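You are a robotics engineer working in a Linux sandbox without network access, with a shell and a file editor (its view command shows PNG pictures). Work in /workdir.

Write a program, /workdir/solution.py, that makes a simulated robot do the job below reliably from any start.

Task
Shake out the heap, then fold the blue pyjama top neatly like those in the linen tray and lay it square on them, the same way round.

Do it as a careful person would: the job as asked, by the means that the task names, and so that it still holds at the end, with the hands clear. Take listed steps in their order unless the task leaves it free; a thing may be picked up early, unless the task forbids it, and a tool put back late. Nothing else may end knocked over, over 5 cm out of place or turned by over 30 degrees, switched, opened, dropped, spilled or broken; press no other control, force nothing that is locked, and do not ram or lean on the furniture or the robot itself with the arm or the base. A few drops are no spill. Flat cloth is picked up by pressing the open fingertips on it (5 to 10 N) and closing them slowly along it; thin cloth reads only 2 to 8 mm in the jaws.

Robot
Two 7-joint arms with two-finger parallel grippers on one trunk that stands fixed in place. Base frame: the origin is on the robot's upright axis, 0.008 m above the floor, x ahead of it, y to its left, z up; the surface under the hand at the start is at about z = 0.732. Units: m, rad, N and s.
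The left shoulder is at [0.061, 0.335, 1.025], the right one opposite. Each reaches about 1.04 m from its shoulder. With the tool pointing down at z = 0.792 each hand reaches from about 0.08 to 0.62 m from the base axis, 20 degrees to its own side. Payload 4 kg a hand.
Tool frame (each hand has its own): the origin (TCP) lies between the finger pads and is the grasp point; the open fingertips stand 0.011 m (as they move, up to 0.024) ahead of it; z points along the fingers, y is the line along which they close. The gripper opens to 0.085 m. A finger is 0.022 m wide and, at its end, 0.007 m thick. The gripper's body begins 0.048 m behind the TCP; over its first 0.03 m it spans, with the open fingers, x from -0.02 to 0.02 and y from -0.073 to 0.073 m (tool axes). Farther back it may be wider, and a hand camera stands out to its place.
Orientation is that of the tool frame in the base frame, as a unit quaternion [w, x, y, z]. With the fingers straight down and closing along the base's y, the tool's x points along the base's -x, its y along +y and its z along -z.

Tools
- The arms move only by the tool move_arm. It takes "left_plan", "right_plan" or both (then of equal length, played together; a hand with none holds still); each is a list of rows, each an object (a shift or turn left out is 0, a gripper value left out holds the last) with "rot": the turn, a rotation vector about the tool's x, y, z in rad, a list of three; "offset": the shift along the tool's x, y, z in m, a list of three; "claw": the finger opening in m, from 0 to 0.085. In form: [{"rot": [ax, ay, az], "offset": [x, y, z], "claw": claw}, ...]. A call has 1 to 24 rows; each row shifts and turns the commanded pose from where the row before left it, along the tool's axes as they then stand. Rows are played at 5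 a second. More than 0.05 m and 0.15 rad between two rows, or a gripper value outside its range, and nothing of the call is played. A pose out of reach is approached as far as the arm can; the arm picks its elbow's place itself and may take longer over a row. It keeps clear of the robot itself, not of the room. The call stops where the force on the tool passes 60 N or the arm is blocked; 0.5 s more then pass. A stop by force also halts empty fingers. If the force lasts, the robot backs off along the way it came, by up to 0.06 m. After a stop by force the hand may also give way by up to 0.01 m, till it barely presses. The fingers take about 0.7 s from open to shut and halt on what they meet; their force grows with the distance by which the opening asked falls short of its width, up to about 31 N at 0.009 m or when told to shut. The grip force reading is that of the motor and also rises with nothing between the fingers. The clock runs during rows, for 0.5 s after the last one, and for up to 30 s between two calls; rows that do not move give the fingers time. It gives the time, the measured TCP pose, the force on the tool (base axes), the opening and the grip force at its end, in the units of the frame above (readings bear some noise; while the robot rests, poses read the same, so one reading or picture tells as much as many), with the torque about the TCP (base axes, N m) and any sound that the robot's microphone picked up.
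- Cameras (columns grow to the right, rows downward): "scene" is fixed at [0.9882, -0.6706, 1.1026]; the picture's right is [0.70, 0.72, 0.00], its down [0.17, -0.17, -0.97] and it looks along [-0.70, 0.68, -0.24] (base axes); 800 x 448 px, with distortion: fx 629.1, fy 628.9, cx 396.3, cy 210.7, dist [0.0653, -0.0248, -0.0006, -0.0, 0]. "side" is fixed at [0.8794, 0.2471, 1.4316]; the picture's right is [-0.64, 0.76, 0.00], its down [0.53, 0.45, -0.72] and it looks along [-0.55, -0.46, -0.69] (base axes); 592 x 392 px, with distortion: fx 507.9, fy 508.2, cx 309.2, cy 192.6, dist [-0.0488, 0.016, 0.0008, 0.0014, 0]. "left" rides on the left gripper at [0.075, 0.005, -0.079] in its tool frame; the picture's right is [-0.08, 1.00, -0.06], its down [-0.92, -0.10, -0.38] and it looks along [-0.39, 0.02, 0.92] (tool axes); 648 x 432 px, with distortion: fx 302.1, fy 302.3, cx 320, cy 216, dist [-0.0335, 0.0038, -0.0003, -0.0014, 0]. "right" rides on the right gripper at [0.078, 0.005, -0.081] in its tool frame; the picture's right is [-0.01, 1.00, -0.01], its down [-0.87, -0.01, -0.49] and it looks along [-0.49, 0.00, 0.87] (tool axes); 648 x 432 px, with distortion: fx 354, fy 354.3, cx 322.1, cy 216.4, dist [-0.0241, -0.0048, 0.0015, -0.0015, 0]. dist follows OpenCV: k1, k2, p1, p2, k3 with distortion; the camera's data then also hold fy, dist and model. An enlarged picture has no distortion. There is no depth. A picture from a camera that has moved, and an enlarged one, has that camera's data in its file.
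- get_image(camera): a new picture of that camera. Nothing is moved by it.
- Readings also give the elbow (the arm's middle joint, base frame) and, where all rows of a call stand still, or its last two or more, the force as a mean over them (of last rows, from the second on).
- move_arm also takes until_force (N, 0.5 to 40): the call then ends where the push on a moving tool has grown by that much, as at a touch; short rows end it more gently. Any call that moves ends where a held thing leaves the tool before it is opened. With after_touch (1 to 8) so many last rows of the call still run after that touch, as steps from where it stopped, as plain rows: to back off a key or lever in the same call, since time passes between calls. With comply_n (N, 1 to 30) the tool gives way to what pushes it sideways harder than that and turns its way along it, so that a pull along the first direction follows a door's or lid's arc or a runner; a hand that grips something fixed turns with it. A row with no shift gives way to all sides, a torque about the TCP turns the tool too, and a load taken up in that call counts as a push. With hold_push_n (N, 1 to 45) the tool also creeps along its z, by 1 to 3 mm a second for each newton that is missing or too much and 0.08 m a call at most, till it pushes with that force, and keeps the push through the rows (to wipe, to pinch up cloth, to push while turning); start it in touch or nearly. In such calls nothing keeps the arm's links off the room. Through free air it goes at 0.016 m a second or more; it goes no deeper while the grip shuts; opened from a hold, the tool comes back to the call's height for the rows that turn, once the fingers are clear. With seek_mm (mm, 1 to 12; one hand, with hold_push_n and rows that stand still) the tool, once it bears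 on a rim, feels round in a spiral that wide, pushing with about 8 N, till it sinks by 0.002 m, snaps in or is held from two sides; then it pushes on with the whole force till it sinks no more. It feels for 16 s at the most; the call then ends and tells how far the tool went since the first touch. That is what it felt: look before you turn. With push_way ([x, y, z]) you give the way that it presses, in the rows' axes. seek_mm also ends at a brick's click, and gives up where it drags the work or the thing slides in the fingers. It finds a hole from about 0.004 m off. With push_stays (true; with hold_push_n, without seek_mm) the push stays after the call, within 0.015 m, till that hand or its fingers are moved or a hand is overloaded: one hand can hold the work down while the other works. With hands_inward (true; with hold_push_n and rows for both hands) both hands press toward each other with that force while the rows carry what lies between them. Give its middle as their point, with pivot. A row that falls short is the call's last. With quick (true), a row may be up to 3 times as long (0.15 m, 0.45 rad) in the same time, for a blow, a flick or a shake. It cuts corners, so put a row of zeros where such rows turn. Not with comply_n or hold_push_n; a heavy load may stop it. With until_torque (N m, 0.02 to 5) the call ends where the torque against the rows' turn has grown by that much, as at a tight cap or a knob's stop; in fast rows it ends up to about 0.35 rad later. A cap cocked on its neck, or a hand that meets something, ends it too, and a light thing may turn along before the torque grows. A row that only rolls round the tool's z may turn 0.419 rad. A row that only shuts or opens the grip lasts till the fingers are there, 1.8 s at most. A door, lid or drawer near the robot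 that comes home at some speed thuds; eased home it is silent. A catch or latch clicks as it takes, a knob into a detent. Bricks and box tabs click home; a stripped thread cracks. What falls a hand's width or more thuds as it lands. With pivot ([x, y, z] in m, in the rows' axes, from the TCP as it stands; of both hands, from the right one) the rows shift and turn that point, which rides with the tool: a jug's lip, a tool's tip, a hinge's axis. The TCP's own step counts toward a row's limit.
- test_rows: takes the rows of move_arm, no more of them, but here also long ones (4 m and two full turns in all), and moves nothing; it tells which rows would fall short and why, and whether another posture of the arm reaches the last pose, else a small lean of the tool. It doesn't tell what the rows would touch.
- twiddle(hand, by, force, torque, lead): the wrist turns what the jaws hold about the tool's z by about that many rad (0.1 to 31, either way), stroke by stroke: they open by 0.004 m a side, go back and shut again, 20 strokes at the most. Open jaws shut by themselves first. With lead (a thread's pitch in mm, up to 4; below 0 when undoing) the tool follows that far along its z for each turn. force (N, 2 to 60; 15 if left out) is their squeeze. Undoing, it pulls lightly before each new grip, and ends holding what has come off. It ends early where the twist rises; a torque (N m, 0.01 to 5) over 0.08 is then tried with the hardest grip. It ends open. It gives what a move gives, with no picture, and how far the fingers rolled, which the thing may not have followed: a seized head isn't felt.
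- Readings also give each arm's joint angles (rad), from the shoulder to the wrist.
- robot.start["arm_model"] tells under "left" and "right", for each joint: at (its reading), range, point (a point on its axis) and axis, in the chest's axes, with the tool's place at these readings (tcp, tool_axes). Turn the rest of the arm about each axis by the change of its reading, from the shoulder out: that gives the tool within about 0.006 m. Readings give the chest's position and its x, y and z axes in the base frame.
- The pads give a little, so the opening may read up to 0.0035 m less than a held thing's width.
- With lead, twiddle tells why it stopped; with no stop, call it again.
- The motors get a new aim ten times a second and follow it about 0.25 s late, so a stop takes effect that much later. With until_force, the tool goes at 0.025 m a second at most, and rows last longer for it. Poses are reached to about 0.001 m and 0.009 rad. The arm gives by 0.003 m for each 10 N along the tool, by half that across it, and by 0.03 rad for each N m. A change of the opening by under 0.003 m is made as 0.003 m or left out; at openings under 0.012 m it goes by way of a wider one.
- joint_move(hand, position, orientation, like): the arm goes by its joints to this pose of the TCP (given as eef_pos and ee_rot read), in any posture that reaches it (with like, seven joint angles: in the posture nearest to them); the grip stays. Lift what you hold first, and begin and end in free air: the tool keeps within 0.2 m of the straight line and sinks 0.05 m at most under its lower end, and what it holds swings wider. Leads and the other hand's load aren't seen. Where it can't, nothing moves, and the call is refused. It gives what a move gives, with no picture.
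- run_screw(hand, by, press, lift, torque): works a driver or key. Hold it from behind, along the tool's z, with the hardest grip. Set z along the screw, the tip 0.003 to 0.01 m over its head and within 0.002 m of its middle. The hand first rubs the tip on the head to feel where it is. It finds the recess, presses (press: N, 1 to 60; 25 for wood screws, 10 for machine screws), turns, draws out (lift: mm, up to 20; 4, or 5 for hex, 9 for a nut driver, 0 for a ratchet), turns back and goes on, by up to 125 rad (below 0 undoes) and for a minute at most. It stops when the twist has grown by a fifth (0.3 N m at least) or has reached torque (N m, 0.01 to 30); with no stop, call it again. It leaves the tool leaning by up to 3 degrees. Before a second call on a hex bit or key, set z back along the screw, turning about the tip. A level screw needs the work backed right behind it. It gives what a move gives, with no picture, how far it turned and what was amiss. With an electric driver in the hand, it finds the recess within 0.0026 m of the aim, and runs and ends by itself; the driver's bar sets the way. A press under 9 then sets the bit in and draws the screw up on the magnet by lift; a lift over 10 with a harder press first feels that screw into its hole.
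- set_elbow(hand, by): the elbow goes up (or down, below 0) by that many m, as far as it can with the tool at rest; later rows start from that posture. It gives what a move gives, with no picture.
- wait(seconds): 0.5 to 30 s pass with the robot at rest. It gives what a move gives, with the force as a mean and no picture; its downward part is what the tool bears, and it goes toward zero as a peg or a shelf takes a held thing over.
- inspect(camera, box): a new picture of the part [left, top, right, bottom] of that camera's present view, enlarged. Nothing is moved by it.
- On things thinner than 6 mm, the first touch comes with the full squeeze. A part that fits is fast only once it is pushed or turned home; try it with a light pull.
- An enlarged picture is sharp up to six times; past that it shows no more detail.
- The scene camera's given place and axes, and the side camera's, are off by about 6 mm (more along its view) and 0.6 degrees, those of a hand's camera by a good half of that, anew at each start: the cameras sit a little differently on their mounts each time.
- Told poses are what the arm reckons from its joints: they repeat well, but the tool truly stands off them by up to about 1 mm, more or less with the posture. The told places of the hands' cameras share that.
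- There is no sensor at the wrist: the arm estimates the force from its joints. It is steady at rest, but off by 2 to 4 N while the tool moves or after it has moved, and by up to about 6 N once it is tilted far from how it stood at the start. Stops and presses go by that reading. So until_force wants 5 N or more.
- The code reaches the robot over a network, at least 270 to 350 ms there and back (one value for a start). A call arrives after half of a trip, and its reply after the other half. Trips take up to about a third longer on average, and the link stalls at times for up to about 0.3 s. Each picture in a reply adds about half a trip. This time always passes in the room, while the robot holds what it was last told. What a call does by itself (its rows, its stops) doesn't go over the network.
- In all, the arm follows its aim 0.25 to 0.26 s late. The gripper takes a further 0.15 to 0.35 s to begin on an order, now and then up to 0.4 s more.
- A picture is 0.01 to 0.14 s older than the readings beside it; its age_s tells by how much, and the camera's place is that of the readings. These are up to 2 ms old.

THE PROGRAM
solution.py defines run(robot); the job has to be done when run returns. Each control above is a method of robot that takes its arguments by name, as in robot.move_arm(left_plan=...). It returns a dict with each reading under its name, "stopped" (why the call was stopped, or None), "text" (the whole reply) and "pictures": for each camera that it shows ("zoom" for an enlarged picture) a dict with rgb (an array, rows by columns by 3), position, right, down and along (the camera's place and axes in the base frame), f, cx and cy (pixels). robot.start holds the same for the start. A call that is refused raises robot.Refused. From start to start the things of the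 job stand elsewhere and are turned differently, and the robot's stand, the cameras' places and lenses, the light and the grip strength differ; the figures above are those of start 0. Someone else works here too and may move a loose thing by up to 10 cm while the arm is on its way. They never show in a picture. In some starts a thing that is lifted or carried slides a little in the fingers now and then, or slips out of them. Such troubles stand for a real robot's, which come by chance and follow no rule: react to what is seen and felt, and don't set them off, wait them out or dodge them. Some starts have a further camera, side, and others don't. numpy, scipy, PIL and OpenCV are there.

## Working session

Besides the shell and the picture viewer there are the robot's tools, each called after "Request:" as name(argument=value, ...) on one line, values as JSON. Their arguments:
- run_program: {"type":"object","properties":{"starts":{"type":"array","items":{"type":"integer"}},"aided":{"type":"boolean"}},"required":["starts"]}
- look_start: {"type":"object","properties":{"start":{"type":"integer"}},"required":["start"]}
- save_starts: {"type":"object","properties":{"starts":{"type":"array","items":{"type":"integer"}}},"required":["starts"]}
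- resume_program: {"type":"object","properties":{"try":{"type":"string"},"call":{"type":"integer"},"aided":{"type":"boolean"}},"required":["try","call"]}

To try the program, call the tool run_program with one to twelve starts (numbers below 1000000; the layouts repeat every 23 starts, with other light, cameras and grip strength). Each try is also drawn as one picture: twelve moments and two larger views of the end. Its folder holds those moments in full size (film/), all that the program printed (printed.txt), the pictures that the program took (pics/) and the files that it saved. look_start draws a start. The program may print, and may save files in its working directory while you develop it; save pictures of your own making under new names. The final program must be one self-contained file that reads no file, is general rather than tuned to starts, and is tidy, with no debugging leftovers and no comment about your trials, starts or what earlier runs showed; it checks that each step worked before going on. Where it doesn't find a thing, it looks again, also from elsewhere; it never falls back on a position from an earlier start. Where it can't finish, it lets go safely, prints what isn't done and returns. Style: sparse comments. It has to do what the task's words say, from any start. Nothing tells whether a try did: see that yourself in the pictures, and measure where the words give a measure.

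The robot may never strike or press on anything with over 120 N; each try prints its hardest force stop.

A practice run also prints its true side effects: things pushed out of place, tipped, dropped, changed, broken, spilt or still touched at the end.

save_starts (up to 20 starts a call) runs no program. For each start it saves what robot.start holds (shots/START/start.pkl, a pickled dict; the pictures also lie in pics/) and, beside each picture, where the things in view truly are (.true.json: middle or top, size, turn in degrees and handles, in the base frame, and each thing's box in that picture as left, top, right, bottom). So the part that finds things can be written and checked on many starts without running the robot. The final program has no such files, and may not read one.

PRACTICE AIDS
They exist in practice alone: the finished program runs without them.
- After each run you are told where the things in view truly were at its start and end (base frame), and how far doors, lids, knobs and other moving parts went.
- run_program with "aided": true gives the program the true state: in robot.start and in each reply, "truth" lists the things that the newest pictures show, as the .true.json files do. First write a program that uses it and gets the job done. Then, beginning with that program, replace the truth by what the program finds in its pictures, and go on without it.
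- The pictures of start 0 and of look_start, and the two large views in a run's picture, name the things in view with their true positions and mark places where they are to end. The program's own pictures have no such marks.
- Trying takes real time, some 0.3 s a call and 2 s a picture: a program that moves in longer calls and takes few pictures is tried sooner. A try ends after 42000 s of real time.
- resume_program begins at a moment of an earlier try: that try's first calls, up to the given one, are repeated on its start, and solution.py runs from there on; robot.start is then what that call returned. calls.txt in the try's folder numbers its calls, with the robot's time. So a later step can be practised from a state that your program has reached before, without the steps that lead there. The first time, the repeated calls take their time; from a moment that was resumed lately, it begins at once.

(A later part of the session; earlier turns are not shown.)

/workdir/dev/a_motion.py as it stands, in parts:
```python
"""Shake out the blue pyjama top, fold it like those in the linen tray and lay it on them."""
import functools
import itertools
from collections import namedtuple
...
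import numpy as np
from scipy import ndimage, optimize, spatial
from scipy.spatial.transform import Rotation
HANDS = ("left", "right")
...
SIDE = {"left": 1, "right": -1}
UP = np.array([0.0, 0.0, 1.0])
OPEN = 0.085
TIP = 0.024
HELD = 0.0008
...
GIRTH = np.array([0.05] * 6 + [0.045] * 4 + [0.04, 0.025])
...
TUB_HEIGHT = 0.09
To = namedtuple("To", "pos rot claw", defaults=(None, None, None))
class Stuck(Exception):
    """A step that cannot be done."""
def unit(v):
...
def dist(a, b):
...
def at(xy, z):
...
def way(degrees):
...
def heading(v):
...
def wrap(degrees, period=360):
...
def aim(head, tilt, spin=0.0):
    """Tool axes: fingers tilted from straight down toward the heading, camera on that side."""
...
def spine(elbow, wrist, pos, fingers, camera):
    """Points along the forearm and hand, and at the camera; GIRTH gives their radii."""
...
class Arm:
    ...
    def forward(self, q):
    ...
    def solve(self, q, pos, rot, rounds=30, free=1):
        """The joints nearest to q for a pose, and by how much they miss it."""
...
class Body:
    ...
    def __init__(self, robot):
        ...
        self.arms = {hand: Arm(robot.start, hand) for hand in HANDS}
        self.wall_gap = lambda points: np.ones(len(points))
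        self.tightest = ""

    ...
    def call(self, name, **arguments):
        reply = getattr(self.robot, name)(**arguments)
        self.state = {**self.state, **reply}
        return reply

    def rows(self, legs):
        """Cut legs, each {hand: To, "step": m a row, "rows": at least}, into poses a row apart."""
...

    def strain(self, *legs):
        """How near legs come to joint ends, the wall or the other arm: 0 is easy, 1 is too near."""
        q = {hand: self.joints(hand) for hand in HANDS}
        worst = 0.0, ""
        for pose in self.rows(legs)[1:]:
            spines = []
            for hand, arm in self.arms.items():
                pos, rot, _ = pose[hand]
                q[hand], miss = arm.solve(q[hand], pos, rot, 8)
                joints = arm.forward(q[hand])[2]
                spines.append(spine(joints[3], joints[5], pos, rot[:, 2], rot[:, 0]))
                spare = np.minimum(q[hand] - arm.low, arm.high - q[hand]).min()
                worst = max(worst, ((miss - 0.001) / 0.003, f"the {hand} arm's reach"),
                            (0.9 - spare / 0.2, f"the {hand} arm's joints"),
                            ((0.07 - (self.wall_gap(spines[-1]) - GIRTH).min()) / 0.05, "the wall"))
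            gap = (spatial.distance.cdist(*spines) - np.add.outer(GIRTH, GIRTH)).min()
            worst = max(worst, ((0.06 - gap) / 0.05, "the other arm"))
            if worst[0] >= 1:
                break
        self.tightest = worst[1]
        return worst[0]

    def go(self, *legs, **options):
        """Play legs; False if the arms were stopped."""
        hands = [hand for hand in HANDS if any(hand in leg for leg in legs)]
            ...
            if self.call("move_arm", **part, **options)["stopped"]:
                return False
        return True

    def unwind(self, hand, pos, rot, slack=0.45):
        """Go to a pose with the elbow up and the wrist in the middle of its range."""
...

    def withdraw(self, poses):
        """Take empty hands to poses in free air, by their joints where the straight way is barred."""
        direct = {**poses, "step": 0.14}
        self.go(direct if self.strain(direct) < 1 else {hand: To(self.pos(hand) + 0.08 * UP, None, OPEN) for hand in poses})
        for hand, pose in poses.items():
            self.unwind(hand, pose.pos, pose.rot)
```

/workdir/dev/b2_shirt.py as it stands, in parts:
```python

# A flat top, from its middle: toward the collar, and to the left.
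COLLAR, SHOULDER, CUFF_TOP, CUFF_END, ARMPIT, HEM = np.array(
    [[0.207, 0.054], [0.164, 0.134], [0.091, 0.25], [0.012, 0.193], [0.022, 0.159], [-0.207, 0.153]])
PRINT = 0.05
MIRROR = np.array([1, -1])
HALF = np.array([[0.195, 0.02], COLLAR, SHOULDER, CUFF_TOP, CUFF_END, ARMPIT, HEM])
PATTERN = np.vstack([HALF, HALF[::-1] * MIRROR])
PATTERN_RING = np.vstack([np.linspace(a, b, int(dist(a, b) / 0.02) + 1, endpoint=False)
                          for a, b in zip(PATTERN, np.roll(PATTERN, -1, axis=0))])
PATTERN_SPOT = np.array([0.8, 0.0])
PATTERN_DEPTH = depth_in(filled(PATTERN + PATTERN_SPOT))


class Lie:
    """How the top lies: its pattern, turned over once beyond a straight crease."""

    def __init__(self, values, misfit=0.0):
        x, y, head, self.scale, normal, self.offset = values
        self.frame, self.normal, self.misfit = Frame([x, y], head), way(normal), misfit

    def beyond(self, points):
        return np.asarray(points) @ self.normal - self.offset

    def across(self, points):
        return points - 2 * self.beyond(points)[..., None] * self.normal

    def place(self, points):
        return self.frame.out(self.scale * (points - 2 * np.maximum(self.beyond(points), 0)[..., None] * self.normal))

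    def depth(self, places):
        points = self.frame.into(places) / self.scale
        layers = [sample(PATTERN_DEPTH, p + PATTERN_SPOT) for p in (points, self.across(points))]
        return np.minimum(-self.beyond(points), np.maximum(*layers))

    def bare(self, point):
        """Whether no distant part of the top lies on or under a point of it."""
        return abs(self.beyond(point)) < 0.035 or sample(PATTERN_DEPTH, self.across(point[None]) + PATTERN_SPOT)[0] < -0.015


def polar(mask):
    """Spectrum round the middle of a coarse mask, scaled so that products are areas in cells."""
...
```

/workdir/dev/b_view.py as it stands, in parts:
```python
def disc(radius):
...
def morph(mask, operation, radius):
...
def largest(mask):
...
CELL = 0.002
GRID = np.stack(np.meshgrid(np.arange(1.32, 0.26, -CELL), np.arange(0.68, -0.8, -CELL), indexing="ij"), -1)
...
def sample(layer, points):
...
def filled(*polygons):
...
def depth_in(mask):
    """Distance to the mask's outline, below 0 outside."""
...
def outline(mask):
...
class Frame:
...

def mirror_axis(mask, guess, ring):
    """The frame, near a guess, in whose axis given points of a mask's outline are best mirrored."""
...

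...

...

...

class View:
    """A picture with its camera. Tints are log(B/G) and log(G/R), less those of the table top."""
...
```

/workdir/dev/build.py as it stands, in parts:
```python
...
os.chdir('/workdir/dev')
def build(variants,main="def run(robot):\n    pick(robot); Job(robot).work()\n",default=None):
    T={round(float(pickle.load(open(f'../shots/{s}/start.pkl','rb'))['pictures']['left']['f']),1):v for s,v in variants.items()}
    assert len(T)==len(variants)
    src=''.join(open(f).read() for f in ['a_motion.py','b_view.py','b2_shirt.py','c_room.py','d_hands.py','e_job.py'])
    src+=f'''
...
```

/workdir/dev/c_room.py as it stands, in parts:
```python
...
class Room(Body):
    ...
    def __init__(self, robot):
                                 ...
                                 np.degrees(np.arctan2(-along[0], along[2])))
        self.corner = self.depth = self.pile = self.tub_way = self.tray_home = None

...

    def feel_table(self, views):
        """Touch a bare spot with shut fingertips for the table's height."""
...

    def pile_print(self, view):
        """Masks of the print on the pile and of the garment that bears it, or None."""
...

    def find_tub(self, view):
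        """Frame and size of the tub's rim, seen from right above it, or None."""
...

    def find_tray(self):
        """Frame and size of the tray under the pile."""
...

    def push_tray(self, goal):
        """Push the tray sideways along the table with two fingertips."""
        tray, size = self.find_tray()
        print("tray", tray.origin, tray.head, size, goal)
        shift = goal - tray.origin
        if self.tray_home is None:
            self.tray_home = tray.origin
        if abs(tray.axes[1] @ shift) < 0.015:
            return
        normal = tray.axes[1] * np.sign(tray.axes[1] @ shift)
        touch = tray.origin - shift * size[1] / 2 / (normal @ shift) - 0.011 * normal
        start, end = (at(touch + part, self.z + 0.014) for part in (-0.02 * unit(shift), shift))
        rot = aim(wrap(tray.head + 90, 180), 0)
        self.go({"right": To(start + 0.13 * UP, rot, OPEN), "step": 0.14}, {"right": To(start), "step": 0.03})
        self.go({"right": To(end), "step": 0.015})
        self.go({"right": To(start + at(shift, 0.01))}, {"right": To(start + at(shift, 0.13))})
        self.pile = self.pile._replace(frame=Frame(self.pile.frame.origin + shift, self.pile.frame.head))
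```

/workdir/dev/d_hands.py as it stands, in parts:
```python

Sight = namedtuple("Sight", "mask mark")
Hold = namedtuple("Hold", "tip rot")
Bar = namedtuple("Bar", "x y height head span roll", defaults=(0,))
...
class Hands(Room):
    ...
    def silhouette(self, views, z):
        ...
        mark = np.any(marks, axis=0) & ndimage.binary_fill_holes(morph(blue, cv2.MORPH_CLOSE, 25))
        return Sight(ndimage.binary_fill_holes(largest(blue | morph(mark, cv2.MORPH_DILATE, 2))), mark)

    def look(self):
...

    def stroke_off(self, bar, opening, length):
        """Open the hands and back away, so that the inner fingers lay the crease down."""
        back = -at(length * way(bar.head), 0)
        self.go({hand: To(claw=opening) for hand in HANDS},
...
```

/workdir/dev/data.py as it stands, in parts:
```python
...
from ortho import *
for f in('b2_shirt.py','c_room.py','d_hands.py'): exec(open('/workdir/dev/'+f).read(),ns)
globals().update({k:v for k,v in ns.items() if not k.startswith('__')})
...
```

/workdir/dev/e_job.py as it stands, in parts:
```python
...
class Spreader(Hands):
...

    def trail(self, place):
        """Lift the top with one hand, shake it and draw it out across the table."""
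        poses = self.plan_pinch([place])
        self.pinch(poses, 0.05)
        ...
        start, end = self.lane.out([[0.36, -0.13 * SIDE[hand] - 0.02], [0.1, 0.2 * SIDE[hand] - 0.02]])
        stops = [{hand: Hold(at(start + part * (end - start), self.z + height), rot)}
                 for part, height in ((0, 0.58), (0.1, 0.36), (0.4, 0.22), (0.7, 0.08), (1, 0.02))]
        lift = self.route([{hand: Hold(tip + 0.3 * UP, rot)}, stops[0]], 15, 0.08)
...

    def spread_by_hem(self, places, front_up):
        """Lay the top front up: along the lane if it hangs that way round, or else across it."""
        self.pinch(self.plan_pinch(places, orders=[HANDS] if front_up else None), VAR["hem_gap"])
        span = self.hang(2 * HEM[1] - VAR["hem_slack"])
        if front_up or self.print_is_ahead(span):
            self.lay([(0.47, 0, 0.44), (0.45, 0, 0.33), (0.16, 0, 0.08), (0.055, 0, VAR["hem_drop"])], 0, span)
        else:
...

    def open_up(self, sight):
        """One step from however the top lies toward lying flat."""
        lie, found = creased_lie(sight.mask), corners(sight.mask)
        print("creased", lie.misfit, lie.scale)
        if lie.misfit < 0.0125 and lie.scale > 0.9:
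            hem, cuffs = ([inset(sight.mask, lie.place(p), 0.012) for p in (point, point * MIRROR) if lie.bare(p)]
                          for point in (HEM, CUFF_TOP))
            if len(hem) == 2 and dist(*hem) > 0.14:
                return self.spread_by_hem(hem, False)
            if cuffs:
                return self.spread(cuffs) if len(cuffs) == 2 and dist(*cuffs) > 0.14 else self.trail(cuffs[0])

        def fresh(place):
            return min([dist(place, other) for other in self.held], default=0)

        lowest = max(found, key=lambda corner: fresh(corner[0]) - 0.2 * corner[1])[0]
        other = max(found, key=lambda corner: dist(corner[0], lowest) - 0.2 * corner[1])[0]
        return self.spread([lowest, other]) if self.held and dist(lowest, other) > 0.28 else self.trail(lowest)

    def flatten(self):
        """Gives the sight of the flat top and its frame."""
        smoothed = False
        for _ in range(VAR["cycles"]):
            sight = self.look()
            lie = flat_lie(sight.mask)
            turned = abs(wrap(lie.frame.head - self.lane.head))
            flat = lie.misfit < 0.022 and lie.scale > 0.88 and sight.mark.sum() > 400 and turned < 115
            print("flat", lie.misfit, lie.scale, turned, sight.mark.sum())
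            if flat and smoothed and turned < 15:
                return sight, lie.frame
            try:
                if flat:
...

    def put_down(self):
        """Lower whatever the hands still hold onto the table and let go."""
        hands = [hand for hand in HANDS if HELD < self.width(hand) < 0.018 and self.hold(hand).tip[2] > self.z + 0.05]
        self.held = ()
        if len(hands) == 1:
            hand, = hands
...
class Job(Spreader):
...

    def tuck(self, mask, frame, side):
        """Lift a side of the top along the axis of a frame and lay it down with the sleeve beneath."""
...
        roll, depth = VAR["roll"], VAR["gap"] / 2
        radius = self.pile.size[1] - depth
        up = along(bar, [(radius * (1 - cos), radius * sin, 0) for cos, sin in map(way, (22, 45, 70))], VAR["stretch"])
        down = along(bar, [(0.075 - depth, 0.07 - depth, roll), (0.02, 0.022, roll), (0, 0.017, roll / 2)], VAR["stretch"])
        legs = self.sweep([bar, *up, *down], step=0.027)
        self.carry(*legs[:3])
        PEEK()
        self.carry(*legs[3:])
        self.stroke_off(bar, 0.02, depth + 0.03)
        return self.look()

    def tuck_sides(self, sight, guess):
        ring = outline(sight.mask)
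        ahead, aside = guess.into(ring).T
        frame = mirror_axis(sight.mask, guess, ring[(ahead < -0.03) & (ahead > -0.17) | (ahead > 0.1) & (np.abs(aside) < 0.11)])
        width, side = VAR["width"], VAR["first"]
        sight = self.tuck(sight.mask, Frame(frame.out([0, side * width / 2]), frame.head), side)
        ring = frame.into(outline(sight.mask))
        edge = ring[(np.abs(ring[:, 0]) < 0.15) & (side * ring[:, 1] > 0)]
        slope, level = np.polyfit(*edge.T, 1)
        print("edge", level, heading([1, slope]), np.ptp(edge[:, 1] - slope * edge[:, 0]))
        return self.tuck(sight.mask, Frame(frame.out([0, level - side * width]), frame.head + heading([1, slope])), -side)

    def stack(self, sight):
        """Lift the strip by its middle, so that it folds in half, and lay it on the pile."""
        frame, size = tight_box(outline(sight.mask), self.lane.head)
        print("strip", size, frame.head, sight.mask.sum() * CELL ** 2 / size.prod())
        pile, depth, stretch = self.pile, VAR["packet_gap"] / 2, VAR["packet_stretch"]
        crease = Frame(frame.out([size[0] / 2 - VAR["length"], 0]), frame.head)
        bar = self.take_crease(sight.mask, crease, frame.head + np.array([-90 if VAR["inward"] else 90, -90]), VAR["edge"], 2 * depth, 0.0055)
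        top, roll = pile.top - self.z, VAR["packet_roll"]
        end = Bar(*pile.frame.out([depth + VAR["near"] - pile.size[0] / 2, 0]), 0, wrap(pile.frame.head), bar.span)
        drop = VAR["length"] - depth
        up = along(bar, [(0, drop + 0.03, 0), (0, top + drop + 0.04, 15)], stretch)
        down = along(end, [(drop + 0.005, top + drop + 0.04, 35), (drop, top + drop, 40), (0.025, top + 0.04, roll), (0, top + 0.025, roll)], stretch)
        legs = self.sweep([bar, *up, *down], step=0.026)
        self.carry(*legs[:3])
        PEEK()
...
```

```bash
cd /workdir/dev && python3 - <<'E'
s=open('a_motion.py').read()
s=s.replace("import functools\n","").replace("from scipy import ndimage, optimize, spatial","from scipy import ndimage, optimize, spatial, stats")
s=s.replace('''        reply = getattr(self.robot, name)(**arguments)
        self.state''','''        try:
            reply = getattr(self.robot, name)(**arguments)
        except self.robot.Refused as refusal:
            raise Stuck(f"a move was refused ({refusal})") from refusal
        self.state''')
a=s.index("    def strain("); b=s.index("    def go(")
s=s[:a]+'''    def strain(self, *legs):
        """How near legs come to joint ends, the wall or the other arm: 0 is easy, 1 is too near."""
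        q = {hand: self.joints(hand) for hand in HANDS}
        worst, excused = (0.0, ""), {}
        for pose in self.rows(legs):
            spines, strains = [], {}
            for hand, arm in self.arms.items():
                pos, rot, _ = pose[hand]
                q[hand], miss = arm.solve(q[hand], pos, rot, 8)
                joints = arm.forward(q[hand])[2]
                spines.append(spine(joints[3], joints[5], pos, rot[:, 2], rot[:, 0]))
                strains[f"the {hand} arm's reach"] = (miss - 0.001) / 0.003
                strains[f"the {hand} arm's joints"] = 0.9 - np.minimum(q[hand] - arm.low, arm.high - q[hand]).min() / 0.2
            strains["the wall"] = (0.07 - (self.wall_gap(spines) - GIRTH).min()) / 0.05
            strains["the other arm"] = (0.06 - (spatial.distance.cdist(*spines) - np.add.outer(GIRTH, GIRTH)).min()) / 0.05
            for name, strain in strains.items():
                worst = max(worst, (strain - excused.setdefault(name, max(strain - 0.85, 0)), name))
            if worst[0] >= 1:
                break
        self.tightest = worst[1]
        return worst[0]

'''+s[b:]
s=s.replace("self.wall_gap = lambda points: np.ones(len(points))","self.wall_gap = lambda points: 1.0")
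s=s.replace('''"""Play legs; False if the arms were stopped."""''','''"""Play legs; False if the arms were stopped or fell short."""''')
s=s.replace('''                return False
        return True
''','''                return False
        return all(dist(self.pos(hand), path[-1][hand].pos) < 0.02 for hand in hands)
''')
a=s.index("    def withdraw(")
s=s[:a]+'''    def withdraw(self, poses):
        """Take empty hands to poses in free air, by their joints where the straight way is barred."""
        lift = {hand: To(self.pos(hand) + 0.08 * UP, None, OPEN) for hand in poses}
        singly = [{hand: pose, "step": 0.14} for hand, pose in poses.items()]
        ways = [[{**poses, "step": 0.14}], [lift, *singly], [lift, *singly[::-1]]]
        self.go(*next((legs for legs in ways if self.strain(*legs) < 1), [lift]))
        for hand, pose in poses.items():
            self.unwind(hand, pose.pos, pose.rot)
'''
open('a_motion.py','w').write(s)

s=open('b_view.py').read()
a=s.index("def mirror_axis"); b=s.index("class View")
s=s[:a]+'''def edge_of(mask, frame, side):
    """Points along the left (1) or right (-1) edge of a mask, in a frame, without its ends."""
    ahead, aside = frame.into(outline(mask)).T
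    stations = np.linspace(ahead.min() + 0.012, ahead.max() - 0.03, 30)
    return np.array([[station, side * (side * aside[np.abs(ahead - station) < 0.007]).max()] for station in stations])


'''+s[b:]
open('b_view.py','w').write(s)

open('b2_shirt.py','w').write('''

# A flat top, from its middle: toward the collar, and to the left.
NECK, COLLAR, SHOULDER, CUFF_TOP, CUFF_END, ARMPIT, HEM = HALF = np.array(
    [[0.195, 0.02], [0.207, 0.054], [0.164, 0.134], [0.091, 0.25], [0.012, 0.193], [0.022, 0.159], [-0.207, 0.153]])
PRINT = 0.05
PATTERN = np.vstack([HALF, HALF[::-1] * [1, -1]])
PATTERN_RING = np.vstack([np.linspace(a, b, int(dist(a, b) / 0.02) + 1, endpoint=False)
                          for a, b in zip(PATTERN, np.roll(PATTERN, -1, axis=0))])
PATTERN_SPOT = np.array([0.8, 0.0])
PATTERN_DEPTH = depth_in(filled(PATTERN + PATTERN_SPOT))

Sight = namedtuple("Sight", "mask mark")


def mirror_axis(mask, guess):
    """The frame, near a guess, in whose axis the body and collar of a flat top are best mirrored."""
    ring, inside = outline(mask), depth_in(mask)
    ahead, aside = guess.into(ring).T
    ring = ring[(ahead < -0.03) & (ahead > -0.17) | (ahead > 0.1) & (np.abs(aside) < 0.11)]

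    def frame(values):
        return Frame(guess.out([0, values[0]]), guess.head + values[1])

    def misses(values):
        return sample(inside, frame(values).out(frame(values).into(ring) * [1, -1]))

    fits = [optimize.least_squares(misses, [0, turned], x_scale=[1, 400], loss="soft_l1", f_scale=0.003) for turned in (-8, 8)]
    return frame(min(fits, key=lambda fit: fit.cost).x)


def front_frame(sight):
    """The frame at the print, heading toward the collar, if the top lies open with its front up; else None."""
    if sight.mark is None:
        return None
    ring, inside, centre = outline(sight.mask)[::6], depth_in(sight.mask), GRID[sight.mask].mean(axis=0)

    def misses(values):
        frame, scale = Frame(values, values[2]), values[3]
        return np.r_[sample(PATTERN_DEPTH, frame.into(ring) / scale + PATTERN_SPOT),
                     np.minimum(sample(inside, frame.out(scale * PATTERN_RING)), 0), 0.5 * (scale - 1)]

    fit = min((optimize.least_squares(misses, [*centre, head, 1], x_scale=[1, 1, 200, 4], max_nfev=15)
               for head in range(0, 360, 45)), key=lambda fit: fit.cost)
    frame = Frame(fit.x, wrap(fit.x[2]))
    if np.sqrt(2 * fit.cost / len(ring)) > 0.024 or fit.x[3] < 0.88 or dist(frame.into(sight.mark), [PRINT, 0]) > 0.05:
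        return None
    frame = mirror_axis(sight.mask, frame)
    return Frame(frame.out(frame.into(sight.mark) * [1, 0]), frame.head)


def rumple(sight, frame):
    """By how much an open top falls short of its full length, width and hem corners, or its print lies off its axis."""
    ahead, aside = frame.into(GRID[sight.mask]).T
    hem = max(ahead[np.abs(aside - station) < 0.01].min(initial=0) for station in (-0.12, 0, 0.12))
    corner = min((side * aside - ahead).max() for side in (1, -1))
    width = np.ptp(aside[np.abs(ahead + 0.12) < 0.004])
    flaws = [COLLAR[0] - HEM[0] - (ahead.max() - hem), 2 * HEM[1] - width - 0.01,
             PRINT - HEM[0] + HEM[1] - corner - 0.025, abs(frame.into(sight.mark)[1]) - 0.008]
    print("rumple", np.array(flaws))
    return max(flaws)


def corners(mask, reach=0.035):
    """Places just inside the corners of a silhouette, each with the share of cloth round it, sharpest first."""
    ring, points, found = outline(mask), GRID[mask], []
    window = disc(round(reach / CELL)).astype(np.float32)
    share = sample(cv2.filter2D(mask.astype(np.float32), -1, window / window.sum()), ring)
    share = ndimage.gaussian_filter1d(share, 2, mode="wrap")
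    for i in np.argsort(share):
        if share[i] <= min(share[i - 1], share[(i + 1) % len(ring)]) and (share[i] < 0.44 or len(found) < 3):
            inward = points[np.linalg.norm(points - ring[i], axis=1) < reach].mean(axis=0) - ring[i]
            place = ring[i] + 0.02 * unit(inward)
            if all(dist(place, other) > 0.04 for other, _ in found):
                found.append((place, share[i]))
    return found


def square_end(mask, places):
    """The frame, heading inward, between two of some corners that bound an end shaped like the hem; or None."""
    ring, best, least = outline(mask), None, 0.0125
    for left, right in itertools.permutations(places, 2):
        frame = Frame((left + right) / 2, heading(left - right) - 90)
        ahead, aside = frame.into(ring).T
        misfit = np.minimum(ahead, dist(left, right) / 2 - np.abs(aside))[ahead < 0.12].std()
        if 1.4 < dist(left, right) / HEM[1] < 2.05 and ahead.max() > 0.25 and misfit < least:
            best, least = frame, misfit
    return best


def hem_places(mask, frame):
    """Where to pinch the left and right ends of the hem, for a frame that heads away from it."""
    points = GRID[depth_in(mask) > 0.011]
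    return [points[np.argmax(frame.into(points) @ [-1, side])] for side in (1, -1)]
''')

s=open('c_room.py').read()
s=s.replace("self.corner = self.depth = self.pile = self.tub_way = self.tray_home = None","self.corner = self.depth = self.pile = self.tub_home = self.tray_home = None")
a=s.index("    def feel_table("); b=s.index("    def pile_print(")
s=s[:a]+'''    def feel(self, hand, place, guess):
        """The height at which shut fingertips touch a place, or None if it is not near the guess."""
        above = {hand: To(at(place, guess + 0.14), aim(0, 0), 0.0), "step": 0.1}
        self.go(above, {hand: To(at(place, guess + TIP + 0.04))})
        touched = not self.go({hand: To(at(place, guess + TIP - 0.03)), "step": 0.003}, until_force=7)
        level = self.pos(hand)[2] - TIP
        self.go(above)
        return level if touched and abs(level - guess) < 0.028 else None

    def feel_table(self, views):
        for _ in range(3):
            room = depth_in(views["left"].from_above(views["left"].table(), self.z))
            spot = GRID.reshape(-1, 2)[np.argmax(np.minimum(room, 0.06) - 0.1 * np.linalg.norm(GRID - [0.52, 0.2], axis=2))]
            level = self.feel("left", spot, self.z)
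            self.withdraw({"left": self.eye("left", [0.56, 0.2, 1.4], 12)})
            views["left"] = self.view("left")
            if level:
                self.z = level
                return
        raise Stuck("the table top was not felt")

'''+s[b:]
a=s.index("    def find_tub("); b=s.index("    def find_tray(")
s=s[:a]+'''    def find_tub(self):
        """Frame at the near right corner of the tub's rim and the rim's size, or None."""
        eye = np.array([0.2, -0.2])
        for _ in range(3):
            self.withdraw({"left": self.eye("left", at(self.corner.out(eye), self.z + 0.55), 8)})
            view = self.view("left")
            pixels = self.tub_outline(view)
            if pixels is None:
                return None
            frame, size = tight_box(view.on_plane(pixels, UP * (self.z + TUB_HEIGHT))[:, :2], self.corner.head, 45)
            eye = np.minimum(self.corner.into(frame.origin) + [-0.075, 0], [0.42, -0.15])
            if dist(self.corner.out(eye), view.origin[:2]) < 0.04:
                break
        print("tub", frame.origin, frame.head, size)
        return Frame(frame.out(-size / 2), frame.head), size

    def tub_grip(self, corner):
        return To(at(corner.out([0.075, 0.004]), self.z + TUB_HEIGHT - 0.015), aim(corner.head, 45))

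    def slide_tub(self, corner, goal):
        """Take the tub by its side wall and slide it till its corner is seen at a goal."""
        for _ in range(4):
            if dist(corner.origin, goal.origin) < 0.025 and abs(corner.head - goal.head) < 6:
                return
            start, end = self.tub_grip(corner), self.tub_grip(goal)
            self.go({"left": To(start.pos + 0.08 * UP, start.rot, 0.045), "step": 0.1})
            if self.go({"left": start, "step": 0.01}, until_force=8):
                self.go({"left": To(claw=0.012)}, {"left": To(claw=0.0)})
                if self.width("left") > HELD:
                    self.go({"left": To(end.pos + 0.002 * UP, end.rot), "step": 0.015}, until_force=20)
            self.go({"left": To(claw=0.04)}, {"left": To(self.pos("left") + at(-0.015 * self.corner.axes[0], 0.08))})
            found = self.find_tub()
            if found is None:
                break
            corner = found[0]
        raise Stuck("the tub is not where it should be")

    def park_tub(self):
        """Slide the tub to the back of the table, to make room for spreading the top."""
        found = self.find_tub()
        if found is None:
            return
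        corner, size = found
        ahead, aside = self.corner.into(corner.origin)
        for back in np.arange(self.depth - size[0] - 0.025, ahead, -0.01):
            goal = Frame(self.corner.out([back, min(aside, -size[1] - 0.045)]), self.corner.head)
            end = self.tub_grip(goal)
            if self.strain({"left": self.tub_grip(corner)}, {"left": end}, {"left": To(end.pos + [0.01, 0, 0.08])}) < 0.7:
                self.tub_home = self.tub_home or corner
                self.slide_tub(corner, goal)
                return

    def return_tub(self):
        if self.tub_home:
            found = self.find_tub()
            if found is None:
                raise Stuck("the tub was not found again")
            self.slide_tub(found[0], self.tub_home)

'''+s[b:]
a=s.index("    def push_tray(")
s=s[:a]+'''    def push_tray(self, goal):
        """Push the tray sideways with two fingertips till it is seen at a goal."""
        for _ in range(4):
            tray, size = self.find_tray()
            print("tray", tray.origin, tray.head, size, goal)
            self.tray_home = self.tray_home or tray
            shift = goal - tray.origin
            if abs(tray.axes[1] @ shift) < 0.02:
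                return
            shift = np.clip(tray.axes @ shift, *np.outer([-1, 1], [0.7, 1]) * abs(tray.axes[1] @ shift)) @ tray.axes
            normal = tray.axes[1] * np.sign(tray.axes[1] @ shift)
            touch = tray.origin - shift * size[1] / 2 / (normal @ shift) - 0.008 * normal
            start, end = (at(touch + part, self.z + 0.014) for part in (-0.023 * unit(shift), shift))
            self.go({"right": To(start + 0.13 * UP, aim(wrap(tray.head + 90, 180), 0), OPEN), "step": 0.14},
                    {"right": To(start), "step": 0.03})
            self.go({"right": To(end), "step": 0.015})
            self.go({"right": To(start + at(shift, 0.01))}, {"right": To(start + at(shift, 0.13))})
            self.pile = self.pile._replace(frame=Frame(tray.origin + shift, self.pile.frame.head))
        raise Stuck("the tray is not where it should be")

    def return_tray(self):
        if self.tray_home:
            self.push_tray(self.tray_home.origin)
            self.tray_home = None
'''
open('c_room.py','w').write(s)

s=open('d_hands.py').read()
s=s.replace('Sight = namedtuple("Sight", "mask mark")\n','')
s=s.replace('''        return Sight(ndimage.binary_fill_holes(largest(blue | morph(mark, cv2.MORPH_DILATE, 2))), mark)
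''','''        mask = ndimage.binary_fill_holes(largest(blue | morph(mark, cv2.MORPH_DILATE, 2)))
        if mask.sum() * CELL ** 2 < 0.006:
            raise Stuck("the blue top was not found")
        return Sight(mask, GRID[mark].mean(axis=0) if mark.sum() * CELL ** 2 > 0.002 else None)
''')
s=s.replace('''    def stroke_off(self, bar, opening, length):''','''    def stroke_off(self, bar, opening, length, rise=0.0):''').replace("back = -at(length * way(bar.head), 0)","back = at(-length * way(bar.head), rise)")
open('d_hands.py','w').write(s)

s=open('e_job.py').read()
s=s.replace('''    def trail(self, place):''','''    def trail(self, place, height=0.014):''').replace("poses = self.plan_pinch([place])","poses = self.plan_pinch([place], height=height)")
s=s.replace('''        stops = [{hand: Hold(at(start + part * (end - start), self.z + height), rot)}
                 for part, height in''','''        stops = [{hand: Hold(at(start + part * (end - start), self.z + level), rot)}
                 for part, level in''')
a=s.index("    def spread_by_hem("); b=s.index("    def put_down(")
s=s[:a]+'''    def spread_by_hem(self, places, front_up):
        """Lay the top front up: along the lane if it hangs that way round, or else across it."""
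        self.pinch(self.plan_pinch(places, [HANDS] if front_up else None), VAR["hem_gap"])
        span = self.hang(2 * HEM[1] - VAR["hem_slack"])
        if front_up or self.print_is_ahead(span):
            self.lay([(0.47, 0, 0.44), (0.45, 0, 0.33), (0.16, 0, 0.08), (0.06, 0, VAR["hem_drop"])], 0, span)
        else:
            self.lay([(0.25, 0.215, 0.43), (0.25, 0.205, 0.33), (0.25, -0.08, 0.08), (0.25, -0.18, VAR["hem_drop"])], -90, span)

    def spread_by_shoulders(self, mask, frame):
        """Let the hem and sides fall open, and lay the top as it lay."""
        points = GRID[depth_in(mask) > 0.016]
        places = [points[np.linalg.norm(frame.into(points) - (SHOULDER - [PRINT, 0]) * [1, side], axis=1).argmin()] for side in (1, -1)]
        self.pinch(self.plan_pinch(places, [HANDS]), 0.04)
        span = self.hang(dist(*places) - 0.005)
        self.lay([(0.04, 0, 0.42), (0.06, 0, 0.31), (0.32, 0, 0.09), (0.42, 0, 0.045)], 0, span)

    def is_free(self, place):
        """Whether a place is on the bare table, clear of its edge, the wall, the parked tub and the tray."""
        ahead, aside = self.corner.into(place)
        return 0.01 < ahead < 0.5 and aside < -0.08 and (np.abs(self.pile.frame.into(place)) > self.pile.size / 2 + 0.08).any()

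    def open_up(self, mask, misses):
        """One step from however the top lies toward lying open; another one after each miss."""
        def fresh(place):
            return min([dist(place, other) for other in self.held], default=1)

        found = sorted((corner for corner in corners(mask) if self.is_free(corner[0])), key=lambda c: 0.2 * c[1] - fresh(c[0]))
        if not found or misses % 4 == 3:
            place = GRID.reshape(-1, 2)[depth_in(mask).argmax()]
            return self.trail(place, 0.035 if self.is_free(place) else self.pile.top - self.z + 0.035)
        hem = square_end(mask, [place for place, _ in found if fresh(place) > 0.04])
        if hem and misses < 2:
            return self.spread_by_hem(hem_places(mask, hem), False)
        lowest = found[misses // 2 % len(found)][0]
        other = max(found, key=lambda corner: dist(corner[0], lowest) - 0.2 * corner[1])[0]
        if self.held and dist(lowest, other) > 0.28 and misses < 2:
            return self.spread([lowest, other])
        return self.trail(lowest)

    def flatten(self):
        """Gives the sight of the flat top and its frame."""
        misses, leeway = 0, 0.0
        for _ in range(VAR["cycles"]):
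            sight = self.look()
            frame = front_frame(sight)
            turned = abs(wrap(frame.head - self.lane.head)) if frame else 180
            if turned < 15 and rumple(sight, frame) < leeway:
                return sight, frame
            try:
                hem = hem_places(sight.mask, frame) if frame else ()
                if turned > 115 or misses > 1:
                    self.open_up(sight.mask, misses)
                elif turned < 45 and (self.held and frame.into(self.held[0])[0] < 0 or not all(map(self.is_free, hem))):
                    self.spread_by_shoulders(sight.mask, frame)
                    leeway += 0.002
                else:
                    self.spread_by_hem(hem, True)
                misses = 0
            except Stuck as error:
                print("STUCK", error)
                misses += 1
                self.put_down()
        raise Stuck("the top could not be spread out flat")

'''+s[b:]
s=s.replace('''        self.held = ()
        if len(hands) == 1:''','''        if len(hands) == 1:''')
a=s.index("    def tuck(self")
s=s[:a]+'''    def tuck(self, mask, frame, side):
        """Lift a side of the top along the axis of a frame and lay it down with the sleeve beneath."""
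        bar = self.take_crease(mask, Frame(frame.origin, frame.head - 90 * side), [frame.head] * 2, VAR["inset"], VAR["gap"], 0.003, 1)
        roll, depth = VAR["roll"], VAR["gap"] / 2
        radius = VAR["width"] - depth
        up = along(bar, [(radius * (1 - cos), 1.08 * radius * sin, 0) for cos, sin in map(way, (25, 50, 80))], VAR["stretch"])
        down = along(bar, [(0.068, 0.118, 10), (0.075 - depth, 0.07 - depth, roll), (0.02, 0.022, roll), (0, 0.017, roll / 2)], VAR["stretch"])
        legs = self.sweep([bar, *up, *down], step=0.027)
        self.carry(*legs[:3])
        PEEK()
        self.carry(*legs[3:])
        self.stroke_off(bar, 0.02, depth + 0.03, VAR["tuck_rise"])
        return self.look()

    def tuck_sides(self, sight, frame, leeway):
        """Fold both sides under; False, with the top shaken open again, if an edge has not come out straight."""
        width = VAR["width"]
        crease = Frame(frame.out([0, width / 2]), frame.head - VAR["taper"])
        for side in (1, -1):
            sight = self.tuck(sight.mask, crease, side)
            ahead, aside = edge_of(sight.mask, crease, side).T
            slope, level = stats.theilslopes(aside, ahead)[:2]
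            edge = Frame(crease.out([0, level]), crease.head + heading([1, slope]))
            if sight.mark is None:
                return False
            flaws = np.array([np.abs(aside - level - slope * ahead).max(), edge.into(sight.mark)[1] + side * width / 2, 0.12 * slope])
            print("edge", level, flaws)
            if np.abs(flaws).max() > leeway:
                self.spread_by_shoulders(sight.mask, Frame(sight.mark, frame.head))
                return False
            crease = Frame(edge.out([0, -width]), edge.head + 2 * VAR["taper"])
        return True

    def stack(self):
        """Lift the strip by its middle, so that it folds in half, and lay it on the pile."""
        self.withdraw({"left": self.rest("left")})
        self.push_tray(self.lane.out([self.lane.into(self.pile.frame.origin)[0], -0.32]))
        self.find_pile([])
        SAVE(self)
        pile, depth, stretch, roll = self.pile, VAR["packet_gap"] / 2, VAR["packet_stretch"], VAR["packet_roll"]
        top = (self.feel("right", pile.frame.out([-0.04, 0]), pile.top) or pile.top) - self.z
        mask = self.close_look(self.lane.out([0.3, 0]), self.z + 0.012).mask
        frame, size = tight_box(outline(mask), self.lane.head)
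        ahead, aside = frame.into(GRID[mask]).T
        print("strip", size, frame.head, mask.sum() * CELL ** 2 / size.prod(), top, pile.top - self.z)
        crease = Frame(frame.out([ahead[np.abs(aside) < 0.015].max() - VAR["length"], 0]), frame.head)
        bar = self.take_crease(mask, crease, frame.head + np.array([90, -90]), VAR["edge"], 2 * depth, 0.0055)
        end = Bar(*pile.frame.out([depth + VAR["near"] - pile.size[0] / 2, 0]), 0, wrap(pile.frame.head), bar.span)
        drop, low = VAR["length"] + 0.005 - depth, top + VAR["low"]
        up = along(bar, [(0, drop + 0.03, 0), (0, top + drop + 0.04, 15)], stretch)
        down = along(end, [(drop + 0.005, top + drop + 0.04, 35), (drop, top + drop, 40), (0.025, low + 0.015, roll), (0, low, roll)], stretch)
        legs = self.sweep([bar, *up, *down], step=0.026)
        self.carry(*legs[:3])
        PEEK()
        self.carry(*legs[3:])
        PEEK()
        self.stroke_off(end, VAR["opening"], depth + 0.035, VAR["rise"])

    def untidiness(self):
        """How far the top on the pile is from neat, as a share of what is allowed."""
        sight = self.close_look(self.pile.frame.origin, self.pile.top + 0.012)
        if sight.mark is None:
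            return np.inf
        frame, size, ring = self.pile.frame, self.pile.size + 0.014, outline(sight.mask)
        sides = [side * edge_of(sight.mask, frame, side)[:, 1] for side in (1, -1)]
        sides.append(edge_of(sight.mask, Frame(frame.origin, frame.head + 90), 1)[:, 1])
        low, high = frame.into(ring).min(axis=0), frame.into(ring).max(axis=0)
        mark = frame.into(sight.mark) - [high[0] + PRINT - COLLAR[0], (low[1] + high[1]) / 2]
        flaws = np.r_[np.r_[high - size / 2, -low - size / 2, high - low - size, mark] / 0.025,
                      [(edge.max() - np.median(edge)) / 0.015 for edge in sides]]
        print("untidy", flaws)
        PEEK()
        return np.abs(flaws).max()

    def pat(self):
        """Nudge both shoulders in to the edges of the pile."""
        frame, height = self.pile.frame, self.pile.top - self.z + 0.008
        places = frame.out([[0.05, side * (self.pile.size[1] / 2 + 0.05)] for side in (1, -1)])
        poses = self.plan_pinch(places, [HANDS], {hand: frame.head + 90 * SIDE[hand] for hand in HANDS}, height)
        self.go(*self.approach(poses, 0.05))
        self.go({**{hand: To(poses[hand].pos - at(SIDE[hand] * VAR["pat"] * frame.axes[1], 0)) for hand in HANDS}, "step": 0.008})
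        self.go({**poses, "step": 0.02}, {hand: To(poses[hand].pos + 0.07 * UP) for hand in HANDS})

    def work(self):
        self.find_pile(self.survey().values())
        self.park_tub()
        stacked = 0
        for attempt in range(VAR["attempts"]):
            try:
                self.return_tray()
                self.find_lane()
                SAVE(self)
                if self.tuck_sides(*self.flatten(), 0.014 + 0.002 * attempt):
                    self.held = ()
                    self.stack()
                    stacked += 1
                    self.untidiness()
                    self.pat()
                    if self.untidiness() < VAR["accept"] or stacked >= VAR["stacks"]:
                        return
            except Stuck as error:
                print("STUCK", error)
                self.put_down()
        raise Stuck("the top does not lie neatly folded on the pile")

    def retire(self):
        self.withdraw({hand: self.rest(hand) for hand in HANDS})
'''
open('e_job.py','w').write(s)
s=open('build.py').read()
s=s.replace('''def build(variants,main="def run(robot):\\n    pick(robot); Job(robot).work()\\n",default=None):''','''MAIN="""
def run(robot):
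    pick(robot); job = Job(robot)
    for step in (job.work, job.return_tray, job.return_tub, job.retire):
        try:
            step()
        except Stuck as error:
            print("Not done:", error)
"""
def build(variants,main=MAIN,default=None):''')
open('build.py','w').write(s)
E
cat > x4.py <<'E'
from build import *
V=dict(cycles=12,attempts=2,stacks=1,accept=0.9,hem_gap=0.036,hem_slack=0.032,hem_drop=0.035,width=0.168,taper=0,inset=0.028,gap=0.045,stretch=0.01,roll=25,tuck_rise=0.005,
       length=0.216,edge=0.032,packet_gap=0.07,packet_roll=20,near=-0.003,packet_stretch=0.004,low=0.025,opening=0.025,rise=0.0,pat=0.036)
if __name__=='__main__':
    T={}
    for i,s in enumerate(range(8,20)):
        T[s]=dict(V,taper=(0,1)[i//6],packet_gap=(0.055,0.07)[i%2],packet_stretch=(0.004,0.014)[i//2%2],hem_drop=(0.025,0.05)[i//3%2],**[{},dict(low=0.034,rise=0.01,packet_roll=35),dict(low=0.028,opening=0.04,rise=0.02)][i%3])
    build(T)
E
cat > t16.py <<'E'
"""Decisions of flatten on all stored looks."""
from data import *
import time
from x4 import V
exec(open('e_job.py').read(),ns); ns['VAR']=dict(V,cycles=1); ns['print']=lambda *a:0
class Done(Exception): pass
out={}; T=0
for k,d in D.items():
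    o=d['truth']
    if not o or not k.startswith(tuple(sys.argv[1:])): continue
    room=d['room']; b=ns['Job'].__new__(ns['Job']); b.z=room['z']; b.corner=Frame(*room['corner']); b.lane=Frame(*room['lane']); p=room['pile']; b.pile=Pile(Frame(p[0],p[1]),p[2],p[3])
    log=open('../runs/'+k.split('/')[0]+'/log.txt').read().split('\n'); n=int(k.split('shot_')[1][:3]); held=[]
    for l in log:
        if l.startswith('#') and 20<int(l.split()[0][1:])<n:
            h=[np.array(m[0].split(),float)[:2] for m in re.findall(r'[LR] \[([^\]]*)\] F\[[^\]]*\] w([\d.]+)',l) if 0.8<float(m[1])<10]
            held=h or held
    b.held=held if held and held[0][0]<.9 else []
    b.look=lambda:Sight(un(d),d['mark'].mean(0) if len(d['mark'])>500 else None)
    def rec(name):
        def f(P,*a):
            if name=='S': raise Done('SH')
            P=np.reshape(P,(-1,2)); C=np.array(o['own_corners']+[o['neck']])[:,:2]; dd=spatial.distance.cdist(P,C)
            raise Done(name+('!' if a and a[0] is True else '')+':'+''.join('hhccn'[r.argmin()] if r.min()<.07 else '?' for r in dd))
        return f
    b.trail,b.spread,b.spread_by_hem,b.spread_by_shoulders=map(rec,('t','s','H','S'))
    t=time.time()
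    try: b.flatten(); r='OK'
    except Done as e: r=str(e)
    T=max(T,time.time()-t)
    out.setdefault(k.split('/')[0],[]).append(f"{n}/{o['lies_open']*100:.0f} {r}")
for k,v in out.items(): print(k,*v,sep=' | ')
print(T)
E
python3 t16.py 009 014
```

```text
009_start10 | 23/20 t:c | 31/40 s:cc | 41/60 H:hh | 53/92 s:nh | 64/65 s:ch | 75/49 s:h? | 86/24 t:?
009_start11 | 24/20 t:c | 32/30 s:hc | 42/55 s:cc | 55/78 H:hh | 66/29 s:nh | 74/37 s:hn
009_start12 | 23/18 t:? | 32/36 s:cc | 43/29 s:?c | 52/51 s:cc | 66/74 s:h? | 77/64 s:ch | 88/51 s:h?
009_start13 | 23/16 t:n | 31/32 s:?? | 42/57 s:ch | 50/47 s:hc | 61/51 s:cc | 71/73 H:hh
009_start14 | 23/19 t:c | 31/46 s:hc | 41/51 s:c? | 53/84 s:nh | 64/62 s:ch | 75/48 s:hn | 87/25 t:?
009_start15 | 24/22 t:c | 32/38 s:cc | 42/67 H:hh | 55/88 s:nh | 66/63 s:hn | 77/44 s:hn | 88/23 t:?
009_start16 | 23/19 t:h | 32/27 t:c | 40/28 s:h? | 50/73 s:hn | 63/81 s:nh | 77/82 s:nh | 99/47 s:hc
009_start17 | 23/18 t:c | 31/39 s:cc | 41/80 H:hh | 55/91 s:nh | 66/65 s:hn | 77/45 s:hn | 88/21 t:c
009_start18 | 23/19 t:c | 29/19 t:c | 38/24 t:h | 46/38 s:h? | 56/49 s:h? | 71/86 s:nh | 83/61 s:hn | 94/45 s:hn | 106/23 t:?
009_start19 | 23/20 t:c | 31/28 s:hc | 41/67 s:cc | 51/67 H:hh | 63/92 s:nh | 74/66 s:ch | 86/50 s:hn | 98/24 t:?
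009_start8 | 24/21 t:c | 32/38 s:hc | 42/26 s:cc | 50/34 s:cc | 60/65 H:hh | 74/83 s:nh | 85/60 H:cn | 96/40 s:hn | 108/26 t:?
009_start9 | 23/22 t:c | 31/36 s:cc | 42/35 t:h | 51/35 s:ch | 62/66 s:cc | 72/74 H:hh
014_start0 | 23/19 t:c | 31/31 t:c | 41/68 s:cc | 50/67 t:h | 63/85 SH | 72/81 SH | 82/64 s:?h | 92/46 s:nh | 107/46 s:nh
014_start1 | 24/22 t:n | 32/43 s:hn | 41/36 s:?c | 51/50 s:c? | 62/70 H:hh | 72/56 t:c | 82/70 H:hh | 94/88 H!:hh | 112/91 OK | 122/72 s:ch | 132/53 s:hn | 146/53 s:hn
014_start10 | 23/20 t:c | 31/31 s:cc | 41/42 s:hc | 52/30 t:c | 60/36 s:hc | 70/66 s:cc | 81/70 H:hh | 92/92 H!:hh | 103/92 OK | 113/72 s:ch | 123/52 s:hn | 136/52 s:hn
014_start11 | 24/20 t:h | 32/30 s:ch | 42/55 s:hh | 51/69 H:hh | 62/89 H!:hh | 78/87 OK | 88/66 s:ch
014_start2 | 24/20 t:c | 32/38 s:hc | 42/36 t:c | 51/39 s:hc | 61/54 s:cc | 71/62 H:hh | 82/48 s:cc | 92/64 H:hh | 102/53 s:cc
014_start3 | 24/19 t:c | 32/36 t:c | 42/65 s:hc | 53/88 H!:hh | 64/90 OK | 74/72 s:hn | 84/53 s:h? | 98/53 s:hn
014_start4 | 23/21 t:c | 32/36 t:h | 42/66 s:nh | 51/64 s:hc | 62/89 H!:hh | 71/92 OK | 81/71 s:ch | 91/54 s:nh | 105/54 s:nh
014_start5 | 23/25 t:c | 31/36 t:c | 42/66 t:h | 53/80 SH | 62/77 SH | 72/60 s:h? | 82/44 s:?h | 95/44 s:?h
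014_start6 | 31/48 s:hc | 41/57 s:cc | 51/75 s:hc | 60/60 s:nh | 70/69 t:h | 82/86 SH | 91/84 SH | 101/65 s:cn | 111/48 s:ch | 125/48 s:ch
014_start7 | 23/20 t:c | 31/44 s:hc | 41/73 s:hc | 52/84 SH | 62/80 SH | 72/61 s:ch | 82/45 s:hn | 95/45 s:hn
014_start8 | 24/21 t:? | 32/31 t:c | 42/64 s:ch | 52/70 H:hh | 64/89 H!:hh | 81/87 SH | 91/66 s:ch | 101/54 s:h? | 115/54 s:hc
014_start9 | 23/22 t:c | 31/34 t:c | 42/70 t:h | 48/70 t:c | 60/85 SH | 69/79 SH | 79/61 s:ch | 89/47 s:h? | 103/47 s:nh
0.0667722225189209
```

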